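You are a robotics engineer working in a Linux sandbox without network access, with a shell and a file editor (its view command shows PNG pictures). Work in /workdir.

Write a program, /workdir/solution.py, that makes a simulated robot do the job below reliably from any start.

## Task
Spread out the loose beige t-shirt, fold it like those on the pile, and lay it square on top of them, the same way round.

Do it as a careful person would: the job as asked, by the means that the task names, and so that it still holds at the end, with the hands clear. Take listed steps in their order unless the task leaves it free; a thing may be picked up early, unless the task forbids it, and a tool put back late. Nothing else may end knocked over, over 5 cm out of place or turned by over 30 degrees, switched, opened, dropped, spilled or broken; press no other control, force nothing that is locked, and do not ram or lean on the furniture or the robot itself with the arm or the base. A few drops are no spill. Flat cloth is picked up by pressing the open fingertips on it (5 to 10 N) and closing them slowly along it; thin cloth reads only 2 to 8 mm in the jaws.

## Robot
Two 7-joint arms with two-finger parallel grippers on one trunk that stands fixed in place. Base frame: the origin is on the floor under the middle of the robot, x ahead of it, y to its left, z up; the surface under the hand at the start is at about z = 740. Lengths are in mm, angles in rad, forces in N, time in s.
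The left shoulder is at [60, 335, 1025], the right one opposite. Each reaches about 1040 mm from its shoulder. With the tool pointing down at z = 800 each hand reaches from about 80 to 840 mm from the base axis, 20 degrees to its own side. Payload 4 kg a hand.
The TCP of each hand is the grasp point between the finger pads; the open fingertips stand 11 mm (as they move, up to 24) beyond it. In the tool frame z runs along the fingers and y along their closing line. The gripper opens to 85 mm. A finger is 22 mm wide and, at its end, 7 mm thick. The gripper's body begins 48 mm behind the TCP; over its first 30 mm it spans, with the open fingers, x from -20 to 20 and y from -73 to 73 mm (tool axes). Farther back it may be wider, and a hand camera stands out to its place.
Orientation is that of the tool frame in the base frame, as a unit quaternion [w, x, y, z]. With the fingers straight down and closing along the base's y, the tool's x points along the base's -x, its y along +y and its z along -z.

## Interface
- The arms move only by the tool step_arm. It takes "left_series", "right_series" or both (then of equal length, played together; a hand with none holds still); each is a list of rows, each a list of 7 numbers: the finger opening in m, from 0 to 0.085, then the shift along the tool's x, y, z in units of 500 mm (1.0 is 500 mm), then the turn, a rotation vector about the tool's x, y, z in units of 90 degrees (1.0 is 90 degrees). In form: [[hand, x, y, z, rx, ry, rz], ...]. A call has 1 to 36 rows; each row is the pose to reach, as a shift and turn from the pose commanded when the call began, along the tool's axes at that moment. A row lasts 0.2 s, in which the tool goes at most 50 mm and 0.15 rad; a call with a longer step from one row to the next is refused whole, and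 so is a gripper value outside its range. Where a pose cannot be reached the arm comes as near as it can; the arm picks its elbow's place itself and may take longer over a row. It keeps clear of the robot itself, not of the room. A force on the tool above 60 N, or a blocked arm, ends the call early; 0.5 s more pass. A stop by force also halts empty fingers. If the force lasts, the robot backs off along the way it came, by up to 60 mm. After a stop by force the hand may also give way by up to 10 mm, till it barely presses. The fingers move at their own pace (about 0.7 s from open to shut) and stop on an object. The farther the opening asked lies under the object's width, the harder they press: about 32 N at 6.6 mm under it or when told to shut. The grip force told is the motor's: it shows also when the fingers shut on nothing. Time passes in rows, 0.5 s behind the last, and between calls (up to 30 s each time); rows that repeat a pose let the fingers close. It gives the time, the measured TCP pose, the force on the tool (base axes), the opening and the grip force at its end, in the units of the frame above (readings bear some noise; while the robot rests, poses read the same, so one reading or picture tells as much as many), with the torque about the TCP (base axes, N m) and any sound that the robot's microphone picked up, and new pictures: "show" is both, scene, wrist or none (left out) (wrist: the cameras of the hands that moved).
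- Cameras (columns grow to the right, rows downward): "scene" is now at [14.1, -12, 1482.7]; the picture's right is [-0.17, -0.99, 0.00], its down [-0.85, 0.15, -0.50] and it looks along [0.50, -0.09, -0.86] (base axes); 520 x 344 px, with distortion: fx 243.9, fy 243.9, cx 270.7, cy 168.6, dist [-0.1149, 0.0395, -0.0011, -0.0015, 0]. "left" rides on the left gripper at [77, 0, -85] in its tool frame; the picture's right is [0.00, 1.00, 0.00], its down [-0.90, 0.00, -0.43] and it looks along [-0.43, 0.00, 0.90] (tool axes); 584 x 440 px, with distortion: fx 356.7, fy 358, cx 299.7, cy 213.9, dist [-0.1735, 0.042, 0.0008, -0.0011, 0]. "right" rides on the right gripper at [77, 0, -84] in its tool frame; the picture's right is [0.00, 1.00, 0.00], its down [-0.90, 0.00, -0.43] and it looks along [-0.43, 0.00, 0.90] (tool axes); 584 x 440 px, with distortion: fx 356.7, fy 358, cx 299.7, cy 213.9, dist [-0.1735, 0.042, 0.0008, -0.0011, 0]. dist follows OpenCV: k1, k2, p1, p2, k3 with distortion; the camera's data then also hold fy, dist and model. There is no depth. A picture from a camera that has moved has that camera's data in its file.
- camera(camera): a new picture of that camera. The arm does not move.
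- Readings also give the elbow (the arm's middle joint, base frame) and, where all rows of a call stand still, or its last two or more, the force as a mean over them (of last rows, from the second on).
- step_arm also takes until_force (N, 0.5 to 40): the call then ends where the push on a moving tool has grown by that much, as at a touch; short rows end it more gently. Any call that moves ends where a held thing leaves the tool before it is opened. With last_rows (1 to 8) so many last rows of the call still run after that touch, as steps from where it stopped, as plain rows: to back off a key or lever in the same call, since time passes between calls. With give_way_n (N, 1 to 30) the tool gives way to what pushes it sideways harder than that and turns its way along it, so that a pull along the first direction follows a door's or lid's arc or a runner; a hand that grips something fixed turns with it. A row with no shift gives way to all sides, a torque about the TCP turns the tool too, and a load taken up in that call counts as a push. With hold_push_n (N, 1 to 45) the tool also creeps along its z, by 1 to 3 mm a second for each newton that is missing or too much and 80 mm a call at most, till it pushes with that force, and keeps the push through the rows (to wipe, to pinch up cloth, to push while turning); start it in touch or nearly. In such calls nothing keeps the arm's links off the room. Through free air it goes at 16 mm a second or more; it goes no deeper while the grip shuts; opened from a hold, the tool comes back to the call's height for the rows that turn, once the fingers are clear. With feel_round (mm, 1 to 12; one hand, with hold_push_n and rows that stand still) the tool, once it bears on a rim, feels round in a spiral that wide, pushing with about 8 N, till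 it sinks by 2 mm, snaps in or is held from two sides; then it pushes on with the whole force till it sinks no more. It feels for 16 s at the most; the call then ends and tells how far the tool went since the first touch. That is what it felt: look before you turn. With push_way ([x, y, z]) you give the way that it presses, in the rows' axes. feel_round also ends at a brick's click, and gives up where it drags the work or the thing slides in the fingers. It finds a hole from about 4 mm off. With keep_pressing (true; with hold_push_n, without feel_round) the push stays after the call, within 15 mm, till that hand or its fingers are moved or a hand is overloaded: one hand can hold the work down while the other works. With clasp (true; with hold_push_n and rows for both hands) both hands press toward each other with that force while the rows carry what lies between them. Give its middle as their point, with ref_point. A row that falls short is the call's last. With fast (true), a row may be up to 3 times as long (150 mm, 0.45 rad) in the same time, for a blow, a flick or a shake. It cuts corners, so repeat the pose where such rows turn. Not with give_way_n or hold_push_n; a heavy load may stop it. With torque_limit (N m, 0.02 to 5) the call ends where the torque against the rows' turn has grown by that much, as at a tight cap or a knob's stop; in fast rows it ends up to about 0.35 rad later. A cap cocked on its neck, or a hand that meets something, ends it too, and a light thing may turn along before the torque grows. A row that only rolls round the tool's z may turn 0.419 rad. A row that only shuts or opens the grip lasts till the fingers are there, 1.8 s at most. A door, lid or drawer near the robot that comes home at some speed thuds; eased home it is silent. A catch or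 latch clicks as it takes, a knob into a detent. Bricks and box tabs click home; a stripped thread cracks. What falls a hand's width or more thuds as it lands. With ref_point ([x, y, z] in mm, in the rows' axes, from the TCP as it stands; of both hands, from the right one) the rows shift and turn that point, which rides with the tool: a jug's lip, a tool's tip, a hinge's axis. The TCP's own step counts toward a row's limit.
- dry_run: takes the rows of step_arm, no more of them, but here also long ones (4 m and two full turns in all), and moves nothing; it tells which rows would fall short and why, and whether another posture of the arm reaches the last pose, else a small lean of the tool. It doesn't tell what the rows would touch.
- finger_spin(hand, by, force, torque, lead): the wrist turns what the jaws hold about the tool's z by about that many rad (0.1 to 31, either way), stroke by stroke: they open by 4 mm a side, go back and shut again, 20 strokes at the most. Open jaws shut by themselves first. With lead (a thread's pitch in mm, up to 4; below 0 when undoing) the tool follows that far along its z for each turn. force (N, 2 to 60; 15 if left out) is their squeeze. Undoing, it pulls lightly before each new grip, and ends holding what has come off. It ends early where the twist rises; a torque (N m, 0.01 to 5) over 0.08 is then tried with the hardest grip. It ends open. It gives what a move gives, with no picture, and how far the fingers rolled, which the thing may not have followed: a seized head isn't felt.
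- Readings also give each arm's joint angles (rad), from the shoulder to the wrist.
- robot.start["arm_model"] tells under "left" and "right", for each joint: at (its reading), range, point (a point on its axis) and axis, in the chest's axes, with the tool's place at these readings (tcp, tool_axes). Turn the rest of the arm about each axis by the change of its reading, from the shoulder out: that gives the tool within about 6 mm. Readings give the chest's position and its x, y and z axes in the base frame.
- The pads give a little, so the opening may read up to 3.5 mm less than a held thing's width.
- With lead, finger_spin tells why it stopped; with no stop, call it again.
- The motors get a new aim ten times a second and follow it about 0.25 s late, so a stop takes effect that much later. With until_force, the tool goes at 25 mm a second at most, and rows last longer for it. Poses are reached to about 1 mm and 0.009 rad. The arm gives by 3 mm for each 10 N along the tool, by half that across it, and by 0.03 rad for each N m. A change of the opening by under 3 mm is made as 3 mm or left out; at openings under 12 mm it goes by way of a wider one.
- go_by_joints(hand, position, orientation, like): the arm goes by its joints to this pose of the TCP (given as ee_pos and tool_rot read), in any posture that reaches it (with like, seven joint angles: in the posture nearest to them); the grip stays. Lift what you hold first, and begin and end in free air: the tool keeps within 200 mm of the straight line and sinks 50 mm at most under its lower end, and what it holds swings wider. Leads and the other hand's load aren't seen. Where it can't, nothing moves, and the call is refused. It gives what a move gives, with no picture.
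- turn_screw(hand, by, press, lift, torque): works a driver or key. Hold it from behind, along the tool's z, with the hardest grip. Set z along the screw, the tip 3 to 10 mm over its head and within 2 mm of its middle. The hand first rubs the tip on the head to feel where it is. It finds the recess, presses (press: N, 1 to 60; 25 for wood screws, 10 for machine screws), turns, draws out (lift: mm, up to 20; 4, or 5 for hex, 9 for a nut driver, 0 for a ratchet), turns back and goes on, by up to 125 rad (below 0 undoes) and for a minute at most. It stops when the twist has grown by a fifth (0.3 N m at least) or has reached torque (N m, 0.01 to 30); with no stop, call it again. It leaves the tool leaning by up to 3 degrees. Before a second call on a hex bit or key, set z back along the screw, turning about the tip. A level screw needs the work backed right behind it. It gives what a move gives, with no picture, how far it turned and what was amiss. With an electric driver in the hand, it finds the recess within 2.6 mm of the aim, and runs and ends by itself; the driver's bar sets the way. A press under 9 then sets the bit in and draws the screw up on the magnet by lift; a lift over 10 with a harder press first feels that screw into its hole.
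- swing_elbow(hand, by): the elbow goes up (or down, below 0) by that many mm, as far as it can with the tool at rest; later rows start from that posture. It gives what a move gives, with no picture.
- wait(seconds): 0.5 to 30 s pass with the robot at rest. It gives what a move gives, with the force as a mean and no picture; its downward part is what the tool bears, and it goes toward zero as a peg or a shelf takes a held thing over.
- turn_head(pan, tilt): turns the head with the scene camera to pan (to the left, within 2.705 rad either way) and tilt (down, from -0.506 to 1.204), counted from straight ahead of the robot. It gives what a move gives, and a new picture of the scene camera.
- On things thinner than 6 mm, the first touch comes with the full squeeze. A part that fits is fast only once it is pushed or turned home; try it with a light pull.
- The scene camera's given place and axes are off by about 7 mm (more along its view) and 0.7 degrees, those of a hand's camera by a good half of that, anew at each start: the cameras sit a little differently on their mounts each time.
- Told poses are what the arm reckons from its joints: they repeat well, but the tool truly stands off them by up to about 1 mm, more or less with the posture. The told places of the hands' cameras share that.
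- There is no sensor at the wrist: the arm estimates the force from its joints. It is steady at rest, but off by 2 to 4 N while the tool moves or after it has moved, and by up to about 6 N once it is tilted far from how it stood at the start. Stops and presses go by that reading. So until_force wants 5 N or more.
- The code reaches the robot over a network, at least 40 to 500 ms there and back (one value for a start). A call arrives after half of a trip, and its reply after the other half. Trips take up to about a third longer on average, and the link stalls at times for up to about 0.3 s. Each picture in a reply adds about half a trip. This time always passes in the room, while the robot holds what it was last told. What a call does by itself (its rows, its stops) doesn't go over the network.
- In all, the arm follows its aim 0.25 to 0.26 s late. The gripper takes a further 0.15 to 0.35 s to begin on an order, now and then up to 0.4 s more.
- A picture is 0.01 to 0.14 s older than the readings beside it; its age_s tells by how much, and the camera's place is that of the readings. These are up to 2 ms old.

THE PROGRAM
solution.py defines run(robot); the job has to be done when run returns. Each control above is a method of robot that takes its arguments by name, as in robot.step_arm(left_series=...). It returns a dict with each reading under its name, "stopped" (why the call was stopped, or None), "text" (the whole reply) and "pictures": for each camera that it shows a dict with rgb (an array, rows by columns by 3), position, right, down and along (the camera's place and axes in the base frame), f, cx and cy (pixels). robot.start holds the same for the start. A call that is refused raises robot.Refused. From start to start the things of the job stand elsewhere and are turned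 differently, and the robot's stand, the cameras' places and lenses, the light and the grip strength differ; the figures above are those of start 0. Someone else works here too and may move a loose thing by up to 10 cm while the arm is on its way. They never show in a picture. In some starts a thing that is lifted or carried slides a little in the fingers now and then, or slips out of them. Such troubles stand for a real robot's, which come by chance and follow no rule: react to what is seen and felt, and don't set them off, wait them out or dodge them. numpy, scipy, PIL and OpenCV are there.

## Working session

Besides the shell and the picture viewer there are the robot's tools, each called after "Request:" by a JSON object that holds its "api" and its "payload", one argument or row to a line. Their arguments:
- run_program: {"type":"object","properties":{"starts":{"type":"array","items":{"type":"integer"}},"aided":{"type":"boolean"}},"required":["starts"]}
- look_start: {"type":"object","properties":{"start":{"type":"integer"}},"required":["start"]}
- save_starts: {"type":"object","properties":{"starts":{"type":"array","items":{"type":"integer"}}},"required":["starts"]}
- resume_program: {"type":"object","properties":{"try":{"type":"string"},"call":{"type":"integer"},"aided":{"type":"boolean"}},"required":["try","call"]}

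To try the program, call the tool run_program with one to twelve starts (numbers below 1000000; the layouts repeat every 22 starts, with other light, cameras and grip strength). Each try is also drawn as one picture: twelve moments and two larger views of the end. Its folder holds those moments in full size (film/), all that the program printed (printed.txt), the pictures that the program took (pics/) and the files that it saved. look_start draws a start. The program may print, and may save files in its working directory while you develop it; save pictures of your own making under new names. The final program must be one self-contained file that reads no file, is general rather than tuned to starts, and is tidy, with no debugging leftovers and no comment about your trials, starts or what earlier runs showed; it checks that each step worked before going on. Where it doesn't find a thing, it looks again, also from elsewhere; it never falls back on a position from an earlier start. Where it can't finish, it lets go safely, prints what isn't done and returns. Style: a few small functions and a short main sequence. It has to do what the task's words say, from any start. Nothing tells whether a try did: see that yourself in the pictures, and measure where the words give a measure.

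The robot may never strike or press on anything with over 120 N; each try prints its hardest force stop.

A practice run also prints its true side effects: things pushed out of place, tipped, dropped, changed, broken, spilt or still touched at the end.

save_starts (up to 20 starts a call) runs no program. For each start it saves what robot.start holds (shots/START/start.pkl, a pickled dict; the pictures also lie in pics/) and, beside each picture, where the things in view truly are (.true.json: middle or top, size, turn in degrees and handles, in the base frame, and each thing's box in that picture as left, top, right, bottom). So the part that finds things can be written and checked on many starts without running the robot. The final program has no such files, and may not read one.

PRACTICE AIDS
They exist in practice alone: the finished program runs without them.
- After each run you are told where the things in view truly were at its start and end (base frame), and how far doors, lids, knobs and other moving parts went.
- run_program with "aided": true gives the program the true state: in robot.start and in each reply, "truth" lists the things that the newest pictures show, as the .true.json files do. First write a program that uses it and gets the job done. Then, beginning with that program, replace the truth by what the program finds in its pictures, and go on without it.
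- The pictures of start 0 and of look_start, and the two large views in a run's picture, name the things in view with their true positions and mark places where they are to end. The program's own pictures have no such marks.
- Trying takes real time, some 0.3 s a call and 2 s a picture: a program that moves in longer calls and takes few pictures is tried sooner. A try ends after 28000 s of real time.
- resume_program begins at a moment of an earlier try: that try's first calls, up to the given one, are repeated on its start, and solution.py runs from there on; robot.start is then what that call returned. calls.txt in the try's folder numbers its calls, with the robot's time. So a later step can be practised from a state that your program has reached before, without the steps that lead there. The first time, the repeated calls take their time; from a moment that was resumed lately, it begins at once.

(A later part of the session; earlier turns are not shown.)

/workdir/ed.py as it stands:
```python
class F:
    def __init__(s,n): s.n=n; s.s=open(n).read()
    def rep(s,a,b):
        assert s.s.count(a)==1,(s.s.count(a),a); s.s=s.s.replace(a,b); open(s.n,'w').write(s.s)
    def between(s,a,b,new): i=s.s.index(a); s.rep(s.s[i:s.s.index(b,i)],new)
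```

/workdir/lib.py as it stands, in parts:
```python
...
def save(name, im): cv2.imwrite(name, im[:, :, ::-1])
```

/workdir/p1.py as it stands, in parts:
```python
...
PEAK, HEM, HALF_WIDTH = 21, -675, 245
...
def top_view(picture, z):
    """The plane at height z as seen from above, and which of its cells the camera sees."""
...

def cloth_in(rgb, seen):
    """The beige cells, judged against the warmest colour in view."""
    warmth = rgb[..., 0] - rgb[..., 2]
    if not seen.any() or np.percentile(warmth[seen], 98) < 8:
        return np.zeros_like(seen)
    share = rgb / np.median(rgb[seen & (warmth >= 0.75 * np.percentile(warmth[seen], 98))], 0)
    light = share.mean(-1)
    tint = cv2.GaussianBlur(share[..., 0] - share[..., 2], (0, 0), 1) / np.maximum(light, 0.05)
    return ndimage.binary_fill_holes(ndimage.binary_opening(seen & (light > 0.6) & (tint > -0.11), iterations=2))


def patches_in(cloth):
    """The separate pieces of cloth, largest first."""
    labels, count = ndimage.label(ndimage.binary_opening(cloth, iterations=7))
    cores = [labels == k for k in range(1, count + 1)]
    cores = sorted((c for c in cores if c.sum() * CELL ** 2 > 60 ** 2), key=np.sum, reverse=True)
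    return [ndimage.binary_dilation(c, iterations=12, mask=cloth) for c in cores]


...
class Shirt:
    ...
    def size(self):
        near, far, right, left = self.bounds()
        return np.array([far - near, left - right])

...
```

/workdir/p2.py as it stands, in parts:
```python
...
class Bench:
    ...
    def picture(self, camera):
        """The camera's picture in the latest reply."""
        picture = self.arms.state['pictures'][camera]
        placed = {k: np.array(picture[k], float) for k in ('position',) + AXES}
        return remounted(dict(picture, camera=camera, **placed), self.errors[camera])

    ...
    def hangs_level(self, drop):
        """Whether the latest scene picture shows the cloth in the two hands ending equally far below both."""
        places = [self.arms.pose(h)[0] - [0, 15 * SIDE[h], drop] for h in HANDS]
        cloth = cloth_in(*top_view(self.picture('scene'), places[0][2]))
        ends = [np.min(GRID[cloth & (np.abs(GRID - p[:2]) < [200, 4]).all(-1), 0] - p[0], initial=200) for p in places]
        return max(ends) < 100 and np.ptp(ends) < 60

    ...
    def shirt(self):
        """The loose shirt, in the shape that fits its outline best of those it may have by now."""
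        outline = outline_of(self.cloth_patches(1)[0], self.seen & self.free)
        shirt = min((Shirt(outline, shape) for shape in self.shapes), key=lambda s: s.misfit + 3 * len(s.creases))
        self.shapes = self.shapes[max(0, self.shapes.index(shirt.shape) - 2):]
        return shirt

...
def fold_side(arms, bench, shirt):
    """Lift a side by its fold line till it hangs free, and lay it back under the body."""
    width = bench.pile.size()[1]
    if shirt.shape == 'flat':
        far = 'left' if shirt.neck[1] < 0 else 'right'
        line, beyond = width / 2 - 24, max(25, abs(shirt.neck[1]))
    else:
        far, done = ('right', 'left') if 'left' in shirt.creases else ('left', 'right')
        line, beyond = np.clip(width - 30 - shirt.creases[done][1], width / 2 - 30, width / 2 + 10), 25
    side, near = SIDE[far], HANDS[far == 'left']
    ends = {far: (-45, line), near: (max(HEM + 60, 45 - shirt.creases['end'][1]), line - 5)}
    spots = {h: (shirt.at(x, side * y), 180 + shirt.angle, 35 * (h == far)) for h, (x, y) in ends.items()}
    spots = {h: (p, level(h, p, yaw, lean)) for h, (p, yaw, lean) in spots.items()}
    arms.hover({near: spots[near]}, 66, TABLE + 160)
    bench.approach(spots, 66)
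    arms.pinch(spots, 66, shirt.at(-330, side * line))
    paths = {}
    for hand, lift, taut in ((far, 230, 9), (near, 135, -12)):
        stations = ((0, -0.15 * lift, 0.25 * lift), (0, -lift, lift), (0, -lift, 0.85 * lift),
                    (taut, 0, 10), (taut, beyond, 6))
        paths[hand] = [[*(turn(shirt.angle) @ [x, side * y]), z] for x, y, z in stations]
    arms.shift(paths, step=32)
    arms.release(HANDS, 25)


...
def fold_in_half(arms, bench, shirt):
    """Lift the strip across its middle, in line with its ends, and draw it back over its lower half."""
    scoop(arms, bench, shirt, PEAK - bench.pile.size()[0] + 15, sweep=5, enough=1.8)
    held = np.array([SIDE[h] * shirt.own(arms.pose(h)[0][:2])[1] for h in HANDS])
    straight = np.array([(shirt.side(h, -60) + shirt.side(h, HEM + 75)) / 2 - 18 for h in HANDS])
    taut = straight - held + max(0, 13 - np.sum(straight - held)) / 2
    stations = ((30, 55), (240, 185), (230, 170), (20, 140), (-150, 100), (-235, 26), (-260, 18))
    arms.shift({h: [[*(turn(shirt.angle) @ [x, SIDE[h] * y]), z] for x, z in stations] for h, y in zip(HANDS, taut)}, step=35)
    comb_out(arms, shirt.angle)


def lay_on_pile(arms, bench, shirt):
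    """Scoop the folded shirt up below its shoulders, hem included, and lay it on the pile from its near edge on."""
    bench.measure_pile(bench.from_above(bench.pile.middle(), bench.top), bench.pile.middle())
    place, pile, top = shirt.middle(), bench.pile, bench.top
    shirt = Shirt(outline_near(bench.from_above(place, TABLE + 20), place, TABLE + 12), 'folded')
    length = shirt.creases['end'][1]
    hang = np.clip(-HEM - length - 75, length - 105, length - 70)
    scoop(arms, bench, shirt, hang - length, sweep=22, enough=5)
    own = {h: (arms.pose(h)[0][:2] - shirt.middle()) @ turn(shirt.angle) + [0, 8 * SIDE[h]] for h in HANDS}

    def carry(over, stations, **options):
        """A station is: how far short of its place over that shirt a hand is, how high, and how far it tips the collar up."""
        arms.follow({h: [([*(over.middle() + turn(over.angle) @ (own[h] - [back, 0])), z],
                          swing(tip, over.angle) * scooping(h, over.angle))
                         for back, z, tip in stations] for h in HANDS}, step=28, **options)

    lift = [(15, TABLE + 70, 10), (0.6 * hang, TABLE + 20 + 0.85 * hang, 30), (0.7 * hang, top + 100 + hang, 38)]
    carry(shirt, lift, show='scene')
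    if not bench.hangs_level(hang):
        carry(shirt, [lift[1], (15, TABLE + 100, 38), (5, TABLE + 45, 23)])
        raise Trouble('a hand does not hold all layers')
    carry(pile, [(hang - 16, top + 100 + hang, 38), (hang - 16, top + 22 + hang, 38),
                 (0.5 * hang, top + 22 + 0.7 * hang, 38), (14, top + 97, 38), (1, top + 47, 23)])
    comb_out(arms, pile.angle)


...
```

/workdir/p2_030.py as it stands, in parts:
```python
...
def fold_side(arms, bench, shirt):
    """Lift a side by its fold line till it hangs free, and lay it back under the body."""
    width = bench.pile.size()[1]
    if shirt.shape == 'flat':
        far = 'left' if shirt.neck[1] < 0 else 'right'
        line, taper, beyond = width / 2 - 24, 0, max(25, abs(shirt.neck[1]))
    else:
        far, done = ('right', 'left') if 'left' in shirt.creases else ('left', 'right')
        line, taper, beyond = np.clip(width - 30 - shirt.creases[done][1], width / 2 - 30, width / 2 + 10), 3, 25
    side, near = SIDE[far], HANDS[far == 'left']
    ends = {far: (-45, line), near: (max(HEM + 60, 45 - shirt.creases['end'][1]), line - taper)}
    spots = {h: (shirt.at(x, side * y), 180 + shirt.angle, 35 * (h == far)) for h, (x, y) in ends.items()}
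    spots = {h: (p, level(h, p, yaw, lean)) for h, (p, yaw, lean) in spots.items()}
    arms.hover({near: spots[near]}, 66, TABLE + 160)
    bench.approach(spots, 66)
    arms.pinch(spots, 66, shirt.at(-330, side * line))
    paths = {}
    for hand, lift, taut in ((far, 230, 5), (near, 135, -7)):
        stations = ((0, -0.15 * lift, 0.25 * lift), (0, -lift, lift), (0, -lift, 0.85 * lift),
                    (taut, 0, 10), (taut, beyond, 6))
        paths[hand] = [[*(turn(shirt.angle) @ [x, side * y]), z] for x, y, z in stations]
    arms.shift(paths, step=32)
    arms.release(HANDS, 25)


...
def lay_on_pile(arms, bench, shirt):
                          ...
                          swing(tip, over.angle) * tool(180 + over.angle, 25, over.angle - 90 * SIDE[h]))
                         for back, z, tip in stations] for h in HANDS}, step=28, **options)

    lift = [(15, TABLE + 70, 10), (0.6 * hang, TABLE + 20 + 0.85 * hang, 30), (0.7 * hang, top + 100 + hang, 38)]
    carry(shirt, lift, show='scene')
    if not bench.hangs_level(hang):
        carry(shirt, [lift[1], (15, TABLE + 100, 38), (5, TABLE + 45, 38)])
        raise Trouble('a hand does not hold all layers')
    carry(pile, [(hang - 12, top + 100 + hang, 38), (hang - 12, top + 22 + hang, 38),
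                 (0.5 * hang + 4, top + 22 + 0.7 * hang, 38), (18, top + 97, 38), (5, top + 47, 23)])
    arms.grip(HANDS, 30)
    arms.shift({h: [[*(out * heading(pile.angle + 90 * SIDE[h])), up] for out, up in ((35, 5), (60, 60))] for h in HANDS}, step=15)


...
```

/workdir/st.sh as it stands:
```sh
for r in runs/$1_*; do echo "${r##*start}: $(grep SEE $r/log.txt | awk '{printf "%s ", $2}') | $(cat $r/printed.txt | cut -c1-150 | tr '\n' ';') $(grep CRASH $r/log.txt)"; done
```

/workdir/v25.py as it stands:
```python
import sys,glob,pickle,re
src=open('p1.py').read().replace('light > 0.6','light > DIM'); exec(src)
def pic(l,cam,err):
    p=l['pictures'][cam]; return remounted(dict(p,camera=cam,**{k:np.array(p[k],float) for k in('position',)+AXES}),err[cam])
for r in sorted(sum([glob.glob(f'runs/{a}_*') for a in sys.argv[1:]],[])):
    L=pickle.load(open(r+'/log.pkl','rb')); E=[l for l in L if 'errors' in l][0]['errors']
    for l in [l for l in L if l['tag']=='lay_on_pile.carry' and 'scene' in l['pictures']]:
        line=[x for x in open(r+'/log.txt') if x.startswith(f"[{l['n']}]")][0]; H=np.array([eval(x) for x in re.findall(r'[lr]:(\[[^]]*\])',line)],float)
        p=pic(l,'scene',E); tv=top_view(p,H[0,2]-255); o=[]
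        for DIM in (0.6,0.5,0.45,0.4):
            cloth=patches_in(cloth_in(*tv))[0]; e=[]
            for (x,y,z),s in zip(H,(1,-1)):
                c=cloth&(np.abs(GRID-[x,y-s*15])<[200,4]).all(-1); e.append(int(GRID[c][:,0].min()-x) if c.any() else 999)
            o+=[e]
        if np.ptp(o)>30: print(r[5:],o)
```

```bash
cd /workdir && python - <<'E'
from ed import F
f=F('p1.py')
f.rep('''def cloth_in(rgb, seen):
    """The beige cells, judged against the warmest colour in view."""''','''def cloth_in(rgb, seen, dimmest=0.6):
    """The beige cells, judged against the warmest colour in view."""''')
f.rep("(light > 0.6)","(light > dimmest)")
f=F('p2.py')
f.rep('''        cloth = cloth_in(*top_view(self.picture('scene'), places[0][2]))
''','''        cloth = np.any(patches_in(cloth_in(*top_view(self.picture('scene'), places[0][2]), dimmest=0.43)), 0)
''')
f.rep("PEAK - bench.pile.size()[0] + 15,","PEAK - bench.pile.size()[0] + 5,")
f.rep("-HEM - length - 75,","-HEM - length - 68,")
f.rep("line, beyond = width / 2 - 24, max(25, abs(shirt.neck[1]))","line, taper, beyond = width / 2 - 24, 7, max(25, abs(shirt.neck[1]))")
f.rep("line, beyond = np.clip(width - 30 - shirt.creases[done][1], width / 2 - 30, width / 2 + 10), 25","line, taper, beyond = np.clip(width - 30 - shirt.creases[done][1], width / 2 - 30, width / 2 + 10), 11, 25")
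f.rep("line - 5)}","line - taper)}")
f.rep('''[(hang - 16, top + 100 + hang, 38), (hang - 16, top + 22 + hang, 38),
                 (0.5 * hang, top + 22 + 0.7 * hang, 38), (14, top + 97, 38), (1, top + 47, 23)]''','''[(hang - 12, top + 100 + hang, 38), (hang - 12, top + 22 + hang, 38),
                 (0.5 * hang + 4, top + 22 + 0.7 * hang, 38), (18, top + 97, 38), (5, top + 47, 23)]''')
E
cat p1.py p2.py dbg.py > solution.py && python mock.py | tail -3; grep -E "CRASH" -A12 /tmp/m/log.txt | cut -c1-150; python -c "
from PIL import Image
im=Image.open('runs/034_start145/film.png'); print(im.size); w,h=im.size; im.crop((0,int(h*0.55),w,h)).save('pics/t.png')"
```

```text
(1280, 1000)
```

View /workdir/pics/t.png

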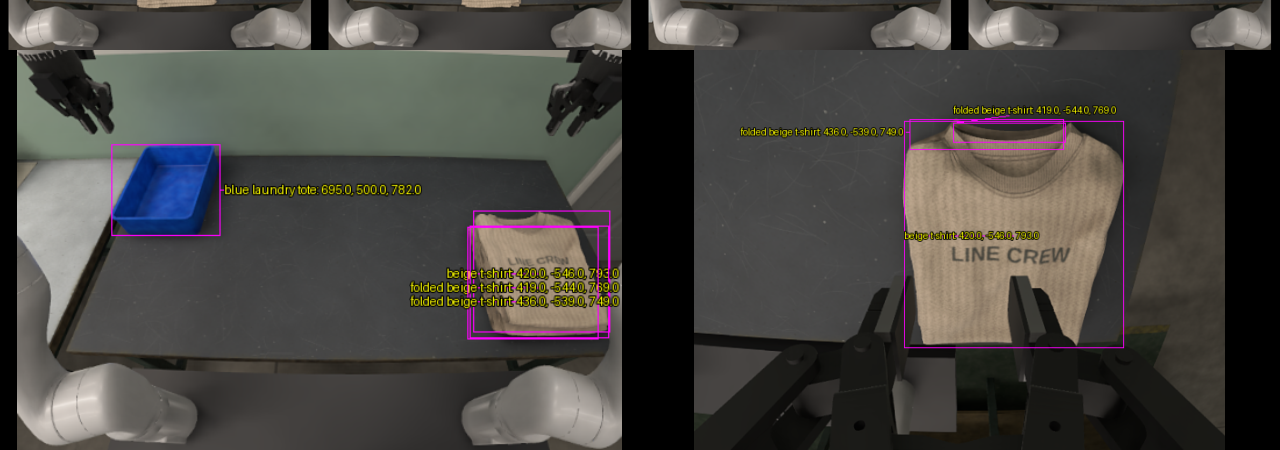

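Request:
{"api": "run_program", "payload": {
  "starts": [176,177,178,179,180,181,182,183,184,185,186,187]
}}

```text
start 176: the program ran to its end; ended at 368 s after 137 calls; force stops 0; side effects: none; picture: runs/035_start176/film.png
truly, at the start (base frame, mm): beige t-shirt middle [467.0, -50.0, 745.0], its own corners (two of the hem, then the upper outer ends) [[486.0, 284.0, 748.0], [712.0, -157.0, 742.0], [431.0, -213.0, 752.0], [531.0, 272.0, 741.0]], the middle of its top edge [656.0, -93.0, 742.0], 54% lying open; folded beige t-shirt middle [469.0, -594.0, 769.0], turned -89.0 degrees; folded beige t-shirt middle [486.0, -589.0, 749.0], turned -91.0 degrees
truly, at the end (base frame, mm): beige t-shirt middle [468.0, -595.0, 794.0], its own corners (two of the hem, then the upper outer ends) [[586.0, -552.0, 792.0], [571.0, -658.0, 796.0], [550.0, -550.0, 805.0], [536.0, -651.0, 796.0]], the middle of its top edge [640.0, -592.0, 781.0], 28% lying open; folded beige t-shirt middle [469.0, -594.0, 769.0], turned -89.0 degrees; folded beige t-shirt middle [486.0, -589.0, 749.0], turned -91.0 degrees; blue laundry tote middle [745.0, 450.0, 782.0], turned 0.0 degrees

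start 177: the program ran to its end; ended at 312 s after 130 calls; force stops 0; side effects: none; picture: runs/035_start177/film.png
truly, at the start (base frame, mm): beige t-shirt middle [452.0, 80.0, 745.0], its own corners (two of the hem, then the upper outer ends) [[456.0, 414.0, 748.0], [702.0, -17.0, 742.0], [423.0, -85.0, 752.0], [502.0, 404.0, 741.0]], the middle of its top edge [643.0, 45.0, 742.0], 54% lying open; folded beige t-shirt middle [419.0, -444.0, 769.0], turned -89.0 degrees; folded beige t-shirt middle [436.0, -439.0, 749.0], turned -91.0 degrees
truly, at the end (base frame, mm): beige t-shirt middle [415.0, -442.0, 794.0], its own corners (two of the hem, then the upper outer ends) [[517.0, -385.0, 788.0], [521.0, -474.0, 790.0], [505.0, -382.0, 794.0], [499.0, -488.0, 799.0]], the middle of its top edge [589.0, -444.0, 781.0], 28% lying open; folded beige t-shirt middle [419.0, -444.0, 769.0], turned -89.0 degrees; folded beige t-shirt middle [436.0, -439.0, 749.0], turned -91.0 degrees; blue laundry tote middle [695.0, 600.0, 782.0], turned 0.0 degrees

start 178: the program ran to its end; ended at 339 s after 130 calls; force stops 0; side effects: none; picture: runs/035_start178/film.png
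truly, at the start (base frame, mm): beige t-shirt middle [466.0, 31.0, 745.0], its own corners (two of the hem, then the upper outer ends) [[445.0, 365.0, 748.0], [722.0, -46.0, 742.0], [449.0, -135.0, 752.0], [491.0, 358.0, 741.0]], the middle of its top edge [658.0, 11.0, 742.0], 54% lying open; folded beige t-shirt middle [419.0, -494.0, 769.0], turned -89.0 degrees; folded beige t-shirt middle [436.0, -489.0, 749.0], turned -91.0 degrees
truly, at the end (base frame, mm): beige t-shirt middle [413.0, -497.0, 793.0], its own corners (two of the hem, then the upper outer ends) [[530.0, -427.0, 783.0], [523.0, -557.0, 793.0], [507.0, -443.0, 798.0], [484.0, -565.0, 793.0]], the middle of its top edge [582.0, -488.0, 781.0], 27% lying open; folded beige t-shirt middle [419.0, -494.0, 769.0], turned -89.0 degrees; blue laundry tote middle [695.0, 550.0, 782.0], turned 0.0 degrees; folded beige t-shirt middle [436.0, -489.0, 749.0], turned -91.0 degrees

start 179: the program ran to its end; ended at 359 s after 130 calls; force stops 0; side effects: none; picture: runs/035_start179/film.png
truly, at the start (base frame, mm): beige t-shirt middle [502.0, 20.0, 745.0], its own corners (two of the hem, then the upper outer ends) [[522.0, 354.0, 748.0], [747.0, -88.0, 742.0], [465.0, -143.0, 752.0], [567.0, 341.0, 741.0]], the middle of its top edge [691.0, -23.0, 742.0], 54% lying open; folded beige t-shirt middle [469.0, -494.0, 769.0], turned -89.0 degrees; folded beige t-shirt middle [486.0, -489.0, 749.0], turned -91.0 degrees
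truly, at the end (base frame, mm): beige t-shirt middle [464.0, -494.0, 794.0], its own corners (two of the hem, then the upper outer ends) [[592.0, -455.0, 782.0], [585.0, -534.0, 789.0], [541.0, -420.0, 796.0], [540.0, -560.0, 793.0]], the middle of its top edge [626.0, -497.0, 781.0], 26% lying open; folded beige t-shirt middle [469.0, -494.0, 769.0], turned -89.0 degrees; folded beige t-shirt middle [486.0, -489.0, 749.0], turned -91.0 degrees; blue laundry tote middle [745.0, 550.0, 782.0], turned 0.0 degrees

start 180: the program ran to its end; ended at 353 s after 130 calls; force stops 0; side effects: none; picture: runs/035_start180/film.png
truly, at the start (base frame, mm): beige t-shirt middle [511.0, 1.0, 745.0], its own corners (two of the hem, then the upper outer ends) [[524.0, 335.0, 748.0], [759.0, -102.0, 742.0], [478.0, -163.0, 752.0], [570.0, 324.0, 741.0]], the middle of its top edge [701.0, -38.0, 742.0], 54% lying open; folded beige t-shirt middle [419.0, -494.0, 769.0], turned -89.0 degrees; folded beige t-shirt middle [436.0, -489.0, 749.0], turned -91.0 degrees
truly, at the end (base frame, mm): beige t-shirt middle [388.0, -513.0, 798.0], its own corners (two of the hem, then the upper outer ends) [[279.0, -561.0, 781.0], [520.0, -554.0, 788.0], [436.0, -546.0, 780.0], [387.0, -396.0, 789.0]], the middle of its top edge [580.0, -490.0, 781.0], 28% lying open; folded beige t-shirt middle [419.0, -494.0, 769.0], turned -89.0 degrees; blue laundry tote middle [695.0, 550.0, 782.0], turned 0.0 degrees; folded beige t-shirt middle [436.0, -489.0, 749.0], turned -91.0 degrees

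start 181: the program ran to its end; ended at 343 s after 136 calls; force stops 0; side effects: none; picture: runs/035_start181/film.png
truly, at the start (base frame, mm): beige t-shirt middle [422.0, 51.0, 745.0], its own corners (two of the hem, then the upper outer ends) [[431.0, 385.0, 748.0], [670.0, -50.0, 742.0], [390.0, -114.0, 752.0], [477.0, 374.0, 741.0]], the middle of its top edge [612.0, 13.0, 742.0], 54% lying open
truly, at the end (base frame, mm): beige t-shirt middle [410.0, -490.0, 794.0], its own corners (two of the hem, then the upper outer ends) [[511.0, -442.0, 786.0], [505.0, -532.0, 793.0], [515.0, -454.0, 795.0], [484.0, -562.0, 796.0]], the middle of its top edge [586.0, -490.0, 781.0], 28% lying open; folded beige t-shirt middle [419.0, -494.0, 769.0], turned -89.0 degrees; blue laundry tote middle [695.0, 550.0, 782.0], turned 0.0 degrees; folded beige t-shirt middle [436.0, -489.0, 749.0], turned -91.0 degrees

start 182: the program ran to its end; ended at 370 s after 146 calls; force stops 0; side effects: none; picture: runs/035_start182/film.png
truly, at the start (base frame, mm): beige t-shirt middle [465.0, 42.0, 745.0], its own corners (two of the hem, then the upper outer ends) [[479.0, 376.0, 748.0], [712.0, -62.0, 742.0], [432.0, -122.0, 752.0], [524.0, 365.0, 741.0]], the middle of its top edge [655.0, 2.0, 742.0], 54% lying open; folded beige t-shirt middle [419.0, -494.0, 769.0], turned -89.0 degrees; folded beige t-shirt middle [436.0, -489.0, 749.0], turned -91.0 degrees
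truly, at the end (base frame, mm): beige t-shirt middle [381.0, -509.0, 798.0], its own corners (two of the hem, then the upper outer ends) [[304.0, -482.0, 783.0], [512.0, -620.0, 781.0], [401.0, -551.0, 780.0], [361.0, -381.0, 780.0]], the middle of its top edge [583.0, -488.0, 781.0], 31% lying open; folded beige t-shirt middle [419.0, -494.0, 769.0], turned -89.0 degrees; blue laundry tote middle [695.0, 550.0, 782.0], turned 0.0 degrees; folded beige t-shirt middle [436.0, -489.0, 749.0], turned -91.0 degrees
Not done: the shirt is on the pile, but stands out by 31 mm

start 183: the program ran to its end; ended at 197 s after 91 calls; force stops 0; side effects: none; picture: runs/035_start183/film.png
truly, at the start (base frame, mm): beige t-shirt middle [485.0, 54.0, 745.0], its own corners (two of the hem, then the upper outer ends) [[532.0, 385.0, 748.0], [721.0, -74.0, 742.0], [436.0, -106.0, 752.0], [576.0, 369.0, 741.0]], the middle of its top edge [670.0, -5.0, 742.0], 54% lying open; folded beige t-shirt middle [419.0, -494.0, 769.0], turned -89.0 degrees; folded beige t-shirt middle [436.0, -489.0, 749.0], turned -91.0 degrees
truly, at the end (base frame, mm): beige t-shirt middle [531.0, -20.0, 752.0], its own corners (two of the hem, then the upper outer ends) [[371.0, 198.0, 751.0], [471.0, -121.0, 766.0], [671.0, -334.0, 756.0], [572.0, 248.0, 760.0]], the middle of its top edge [759.0, -11.0, 751.0], 48% lying open; folded beige t-shirt middle [419.0, -494.0, 769.0], turned -89.0 degrees; blue laundry tote middle [695.0, 550.0, 782.0], turned 0.0 degrees; folded beige t-shirt middle [436.0, -489.0, 749.0], turned -91.0 degrees
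turn_down_hem: stopped in row 14 (right hand): the held thing left the tool; the commanded pose is now the measured one; looking again
turn_down_hem: the corner of the hem is not to be seen; looking again
Not done: the shirt lies in a shape that I cannot work from

start 184: the program ran to its end; ended at 378 s after 143 calls; force stops 1, the hardest at 60 N; side effects: none; picture: runs/035_start184/film.png
truly, at the start (base frame, mm): beige t-shirt middle [439.0, 9.0, 745.0], its own corners (two of the hem, then the upper outer ends) [[472.0, 342.0, 748.0], [680.0, -109.0, 742.0], [396.0, -152.0, 752.0], [517.0, 327.0, 741.0]], the middle of its top edge [626.0, -42.0, 742.0], 54% lying open; folded beige t-shirt middle [419.0, -494.0, 769.0], turned -89.0 degrees; folded beige t-shirt middle [436.0, -489.0, 749.0], turned -91.0 degrees
truly, at the end (base frame, mm): beige t-shirt middle [417.0, -496.0, 792.0], its own corners (two of the hem, then the upper outer ends) [[529.0, -434.0, 785.0], [535.0, -562.0, 792.0], [491.0, -430.0, 793.0], [490.0, -542.0, 797.0]], the middle of its top edge [590.0, -503.0, 781.0], 28% lying open; folded beige t-shirt middle [419.0, -494.0, 769.0], turned -89.0 degrees; blue laundry tote middle [695.0, 550.0, 782.0], turned 0.0 degrees; folded beige t-shirt middle [436.0, -489.0, 749.0], turned -91.0 degrees
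turn_down_hem: stopped in row 5 (right hand): the force on the tool passed its limit at 60 N (the readings are from after the stop); the commanded pose is now the measured one; looking again

start 185: the program ran to its end; ended at 360 s after 130 calls; force stops 0; side effects: none; picture: runs/035_start185/film.png
truly, at the start (base frame, mm): beige t-shirt middle [461.0, 156.0, 745.0], its own corners (two of the hem, then the upper outer ends) [[478.0, 490.0, 748.0], [707.0, 50.0, 742.0], [426.0, -7.0, 752.0], [523.0, 478.0, 741.0]], the middle of its top edge [650.0, 114.0, 742.0], 54% lying open; folded beige t-shirt middle [419.0, -394.0, 769.0], turned -89.0 degrees; folded beige t-shirt middle [436.0, -389.0, 749.0], turned -91.0 degrees; blue laundry tote middle [695.0, 650.0, 782.0], turned 0.0 degrees
truly, at the end (base frame, mm): beige t-shirt middle [414.0, -394.0, 793.0], its own corners (two of the hem, then the upper outer ends) [[544.0, -340.0, 784.0], [534.0, -448.0, 791.0], [498.0, -342.0, 791.0], [486.0, -451.0, 797.0]], the middle of its top edge [582.0, -392.0, 781.0], 28% lying open; folded beige t-shirt middle [419.0, -394.0, 769.0], turned -89.0 degrees; folded beige t-shirt middle [436.0, -389.0, 749.0], turned -91.0 degrees; blue laundry tote middle [695.0, 650.0, 782.0], turned 0.0 degrees

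start 186: the program ran to its end; ended at 336 s after 130 calls; force stops 0; side effects: none; picture: runs/035_start186/film.png
truly, at the start (base frame, mm): beige t-shirt middle [464.0, 48.0, 745.0], its own corners (two of the hem, then the upper outer ends) [[535.0, 375.0, 748.0], [689.0, -97.0, 742.0], [402.0, -107.0, 752.0], [578.0, 356.0, 741.0]], the middle of its top edge [644.0, -24.0, 742.0], 54% lying open; folded beige t-shirt middle [419.0, -494.0, 769.0], turned -89.0 degrees; blue laundry tote middle [695.0, 550.0, 782.0], turned 0.0 degrees; folded beige t-shirt middle [436.0, -489.0, 749.0], turned -91.0 degrees
truly, at the end (base frame, mm): beige t-shirt middle [418.0, -490.0, 792.0], its own corners (two of the hem, then the upper outer ends) [[538.0, -415.0, 785.0], [536.0, -521.0, 790.0], [517.0, -444.0, 792.0], [503.0, -546.0, 791.0]], the middle of its top edge [589.0, -481.0, 781.0], 27% lying open; folded beige t-shirt middle [419.0, -494.0, 769.0], turned -89.0 degrees; blue laundry tote middle [695.0, 550.0, 782.0], turned 0.0 degrees; folded beige t-shirt middle [436.0, -489.0, 749.0], turned -91.0 degrees

start 187: the program ran to its end; ended at 396 s after 149 calls; force stops 0; side effects: none; picture: runs/035_start187/film.png
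truly, at the start (base frame, mm): beige t-shirt middle [466.0, -101.0, 745.0], its own corners (two of the hem, then the upper outer ends) [[487.0, 233.0, 748.0], [710.0, -210.0, 742.0], [429.0, -264.0, 752.0], [532.0, 220.0, 741.0]], the middle of its top edge [655.0, -145.0, 742.0], 54% lying open; folded beige t-shirt middle [469.0, -594.0, 769.0], turned -89.0 degrees; folded beige t-shirt middle [486.0, -589.0, 749.0], turned -91.0 degrees
truly, at the end (base frame, mm): beige t-shirt middle [465.0, -603.0, 793.0], its own corners (two of the hem, then the upper outer ends) [[589.0, -538.0, 784.0], [568.0, -649.0, 790.0], [549.0, -557.0, 792.0], [524.0, -669.0, 793.0]], the middle of its top edge [632.0, -598.0, 781.0], 28% lying open; folded beige t-shirt middle [469.0, -594.0, 769.0], turned -89.0 degrees; folded beige t-shirt middle [486.0, -589.0, 749.0], turned -91.0 degrees; blue laundry tote middle [745.0, 450.0, 782.0], turned 0.0 degrees
lay_on_pile: a hand does not hold all layers; looking again
Not done: the shirt is on the pile, but stands out by 31 mm
```

```bash
cd /workdir; cp p2.py p2_035.py; cp p1.py p1_035.py; sh st.sh 035 | cut -c1-120; python v23.py 035; python tg.py 35 "check_pile.from_above:right:0" p-230,230,-200,200 1.05 4
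```

```text
176: heaped heaped hem flat flat left strip folded  |  
177: heaped heaped hem flat flat right strip folded  |  
178: heaped heaped hem flat flat left strip folded  |  
179: heaped heaped hem flat flat left strip folded  |  
180: heaped heaped hem flat flat left strip folded  |  
181: heaped heaped hem flat flat left strip folded  |  
182: heaped heaped hem flat flat left strip folded  | Not done: the shirt is on the pile, but stands out by 31 mm; 
183: heaped heaped hem hem hem  | turn_down_hem: stopped in row 14 (right hand): the held thing left the tool; the comma
184: heaped heaped hem hem flat flat left strip folded  | turn_down_hem: stopped in row 5 (right hand): the force on the
185: heaped heaped hem flat flat right strip folded  |  
186: heaped heaped hem flat flat left strip folded  |  
187: heaped heaped hem flat flat left strip folded folded  | lay_on_pile: a hand does not hold all layers; looking again
035_start176 pile [356. 278.] shirt [368. 277.] 2.7 collar off -1 widths [284. 286. 274. 272.] half d 233 [1 1] gaps 8.1 8.4
035_start177 pile [355. 276.] shirt [369. 273.] 3.6 collar off -4 widths [278. 284. 268. 268.] half d 236 [2 2] gaps 9.2 10.4
035_start178 pile [358. 278.] shirt [370. 277.] 3.6 collar off 5 widths [286. 286. 276. 264.] half d 237 [-1  2] gaps 10.3 8.0
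035_start179 pile [358. 278.] shirt [371. 269.] 4.3 collar off -3 widths [276. 282. 268. 254.] half d 237 [-3  0] gaps 8.8 10.5
035_start180 pile [358. 277.] shirt [372. 273.] 4.0 collar off 6 widths [266. 282. 278. 264.] half d 236 [-1  2] gaps 6.1 8.0
035_start181 pile [356. 277.] shirt [370. 266.] 2.9 collar off -2 widths [272. 274. 262. 264.] half d 232 [-4  2] gaps 10.8 7.5
035_start182 pile [354. 276.] shirt [352. 275.] 5.5 collar off 4 widths [282. 292. 272. 256.] half d 234 [0 0] gaps 4.4 6.0 6.0 4.4 6.0 6.0 6.0 6.0
035_start184 pile [357. 278.] shirt [368. 281.] 2.9 collar off -5 widths [282. 288. 280. 276.] half d 236 [-2  2] gaps 7.6 7.9
035_start185 pile [357. 277.] shirt [372. 271.] 2.7 collar off 3 widths [270. 278. 270. 264.] half d 234 [-2  3] gaps 8.8 8.8
035_start186 pile [357. 277.] shirt [367. 272.] 2.7 collar off -7 widths [277. 281. 270. 268.] half d 234 [-2  2] gaps 9.1 8.3
035_start187 pile [355. 278.] shirt [372. 281.] 2.6 collar off 6 widths [286. 286. 274. 284.] half d 243 [0 2] gaps 8.9 9.1 8.4 8.9
```

View /workdir/pics/s.png

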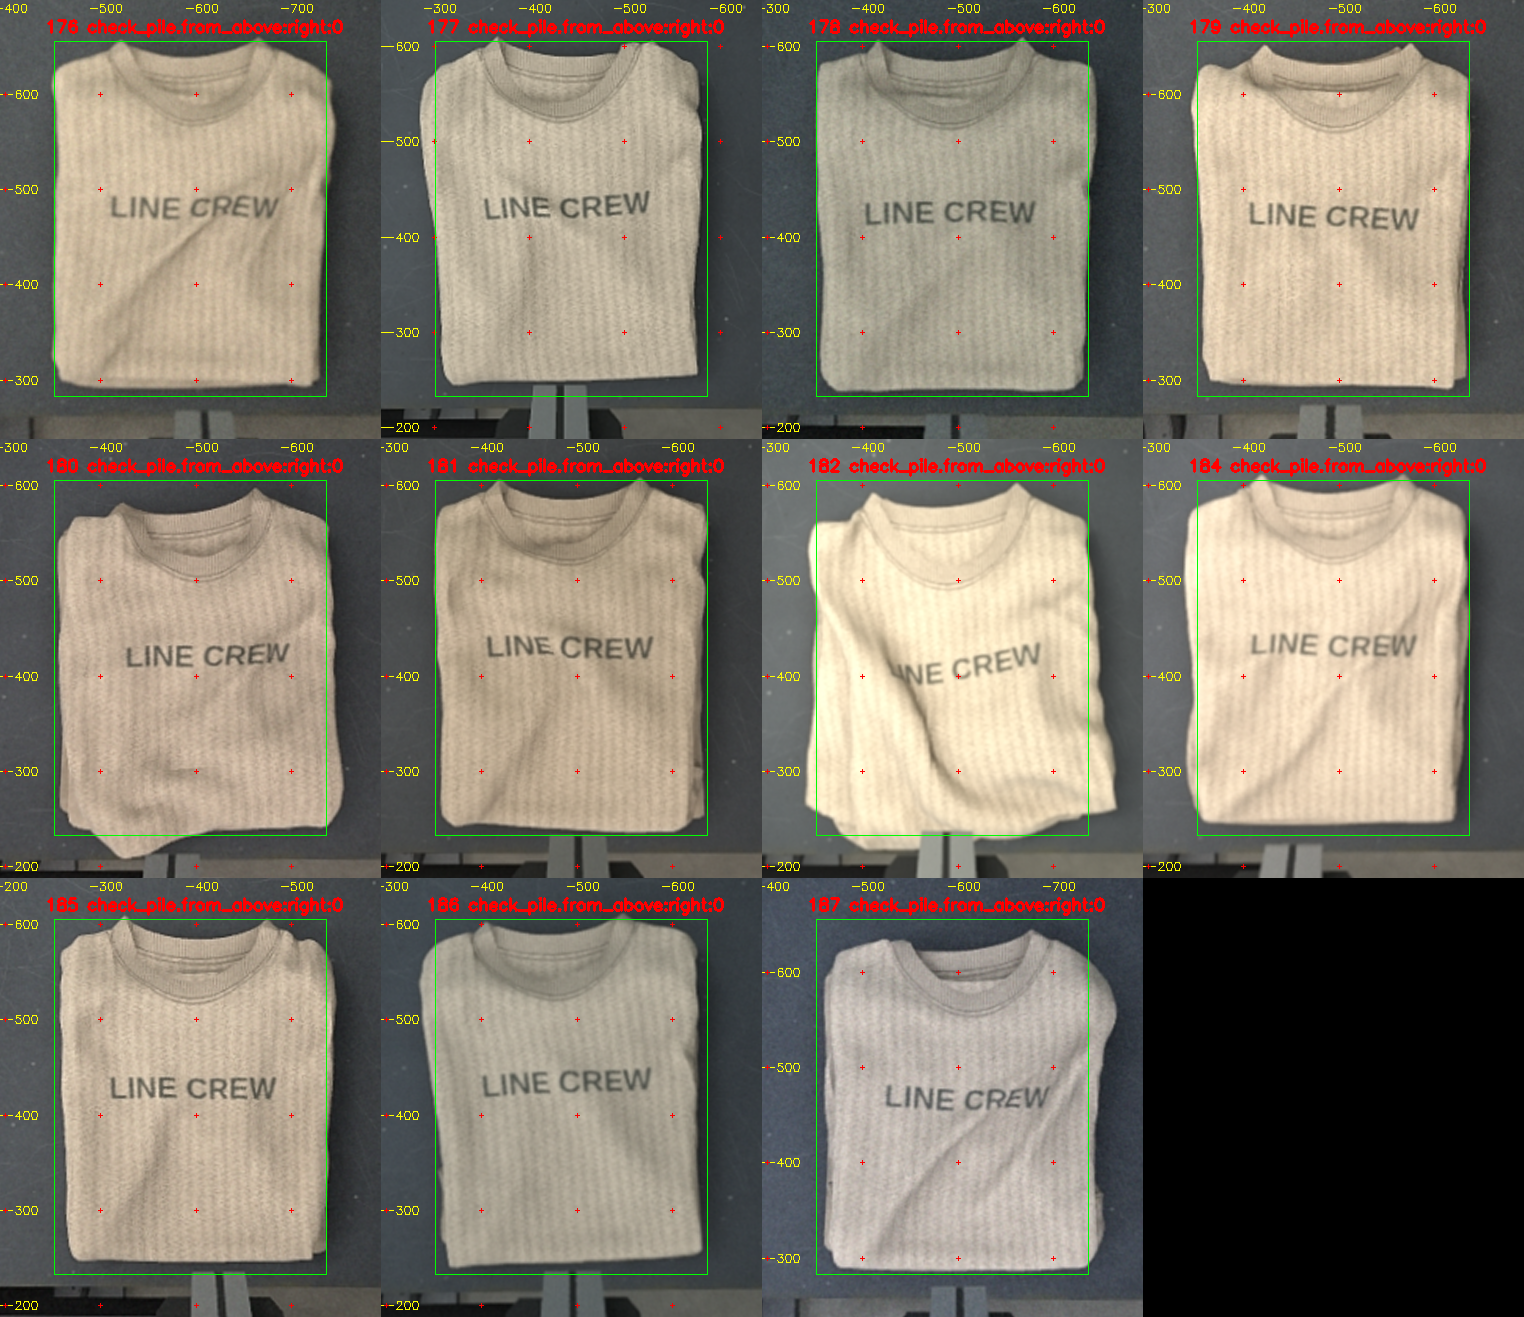

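```bash
cd /workdir && python tg.py 35 "lay_on_pile.from_above:right:1,lay_on_pile.carry:scene:0,lay_on_pile.from_above:right:3,lay_on_pile.carry:scene:1" raw 1.15 4 180,182,187; sed -i 's/if np.ptp(o)>30/if 1/;s/(0.6,0.5,0.45,0.4)/(0.43,)/' v25.py; python v25.py 035;  grep -E "lay_on_pile|SEE folded" runs/035_start187/log.txt | sed 's/J\[[^]]*\]//g' | cut -c1-130 | grep -v "hover\|above"
```

```text
035_start176 [[-62, -59]]
035_start177 [[-51, -59]]
035_start178 [[-55, -55]]
035_start179 [[-59, -71]]
035_start180 [[-50, -64]]
035_start181 [[-72, -70]]
035_start182 [[50, 78]]
035_start184 [[-51, -74]]
035_start185 [[-66, -75]]
035_start186 [[-64, -76]]
035_start187 [[-71, -64]]
035_start187 [[-74, -64]]
SEE folded 2.8 [658.3  -5.6] 1.0 {'left': 135, 'right': 148, 'end': 357} far 950.0 top 768.0 pile [ 468.1 -594.5] [361.4 280.9] 0.
[114] lay_on_pile.scoop.pinch.press.grip t=297.3 real=16 l:[558, 120, 773] F[0, 2, 1] g50.4  r:[561, -145, 772] F[0, -3, 5] g50.4 
[115] lay_on_pile.scoop.pinch.shift t=298.6 real=15 l:[558, 98, 772] F[0, 1, 0] g50.4  r:[560, -124, 772] F[0, -2, 2] g50.4  
[116] lay_on_pile.scoop.pinch.grip t=301.6 real=40 l:[558, 95, 768] F[-1, 3, 7] g26.4  r:[560, -122, 770] F[-1, -2, 5] g26.9  
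[117] lay_on_pile.scoop.pinch.grip t=303.2 real=35 l:[558, 90, 769] F[1, -2, 8] g8.9  r:[561, -116, 770] F[0, 3, 8] g9.1  
[118] lay_on_pile.carry t=307.4 real=106 l:[379, 92, 1118] F[0, -3, -3] g8.4  r:[382, -124, 1120] F[-2, 6, -3] g8.9  
[119] lay_on_pile.carry t=311.6 real=90 l:[553, 96, 786] F[1, -6, -1] g8.4  r:[556, -124, 786] F[0, 9, 1] g8.9  
SEE folded 4.0 [648.1  -6.3] 0.4 {'left': 131, 'right': 154, 'end': 322} far 950.0 top 768.0 pile [ 468.8 -595.2] [359.8 281. ] 0.
[132] lay_on_pile.scoop.pinch.press.grip t=342.5 real=13 l:[573, 115, 771] F[0, 1, 0] g50.4  r:[574, -149, 772] F[1, -2, 2] g50.4 
[133] lay_on_pile.scoop.pinch.shift t=343.8 real=10 l:[573, 93, 771] F[-1, 3, 3] g50.9  r:[574, -125, 772] F[0, 1, -1] g49.9  
[134] lay_on_pile.scoop.pinch.grip t=350.0 real=58 l:[573, 92, 769] F[-1, 3, 6] g26.9  r:[575, -124, 770] F[-2, -1, 6] g26.9  
[135] lay_on_pile.scoop.pinch.grip t=352.7 real=28 l:[574, 87, 769] F[0, -2, 7] g8.4  r:[575, -119, 770] F[0, 3, 8] g8.9  
[136] lay_on_pile.carry t=356.9 real=44 l:[402, 91, 1113] F[1, -2, -1] g7.9  r:[402, -128, 1113] F[0, 3, -1] g8.4  
[137] lay_on_pile.carry t=367.8 real=90 l:[537, -481, 838] F[0, -1, -2] g7.9  r:[539, -705, 840] F[-2, 3, 0] g8.4  
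[138] lay_on_pile.carry t=368.6 real=10 l:[543, -483, 816] F[-2, -1, 0] g7.9  r:[543, -706, 817] F[-1, 2, 1] g8.4  
[139] lay_on_pile.comb_out.grip t=369.9 real=11 l:[543, -482, 813] F[-2, 1, -1] g30.0  r:[543, -706, 815] F[-1, 2, 1] g30.5  
[140] lay_on_pile.comb_out.shift t=372.2 real=13 l:[543, -422, 873] F[1, 2, -1] g30.0  r:[544, -765, 875] F[0, 0, -1] g30.5  
```

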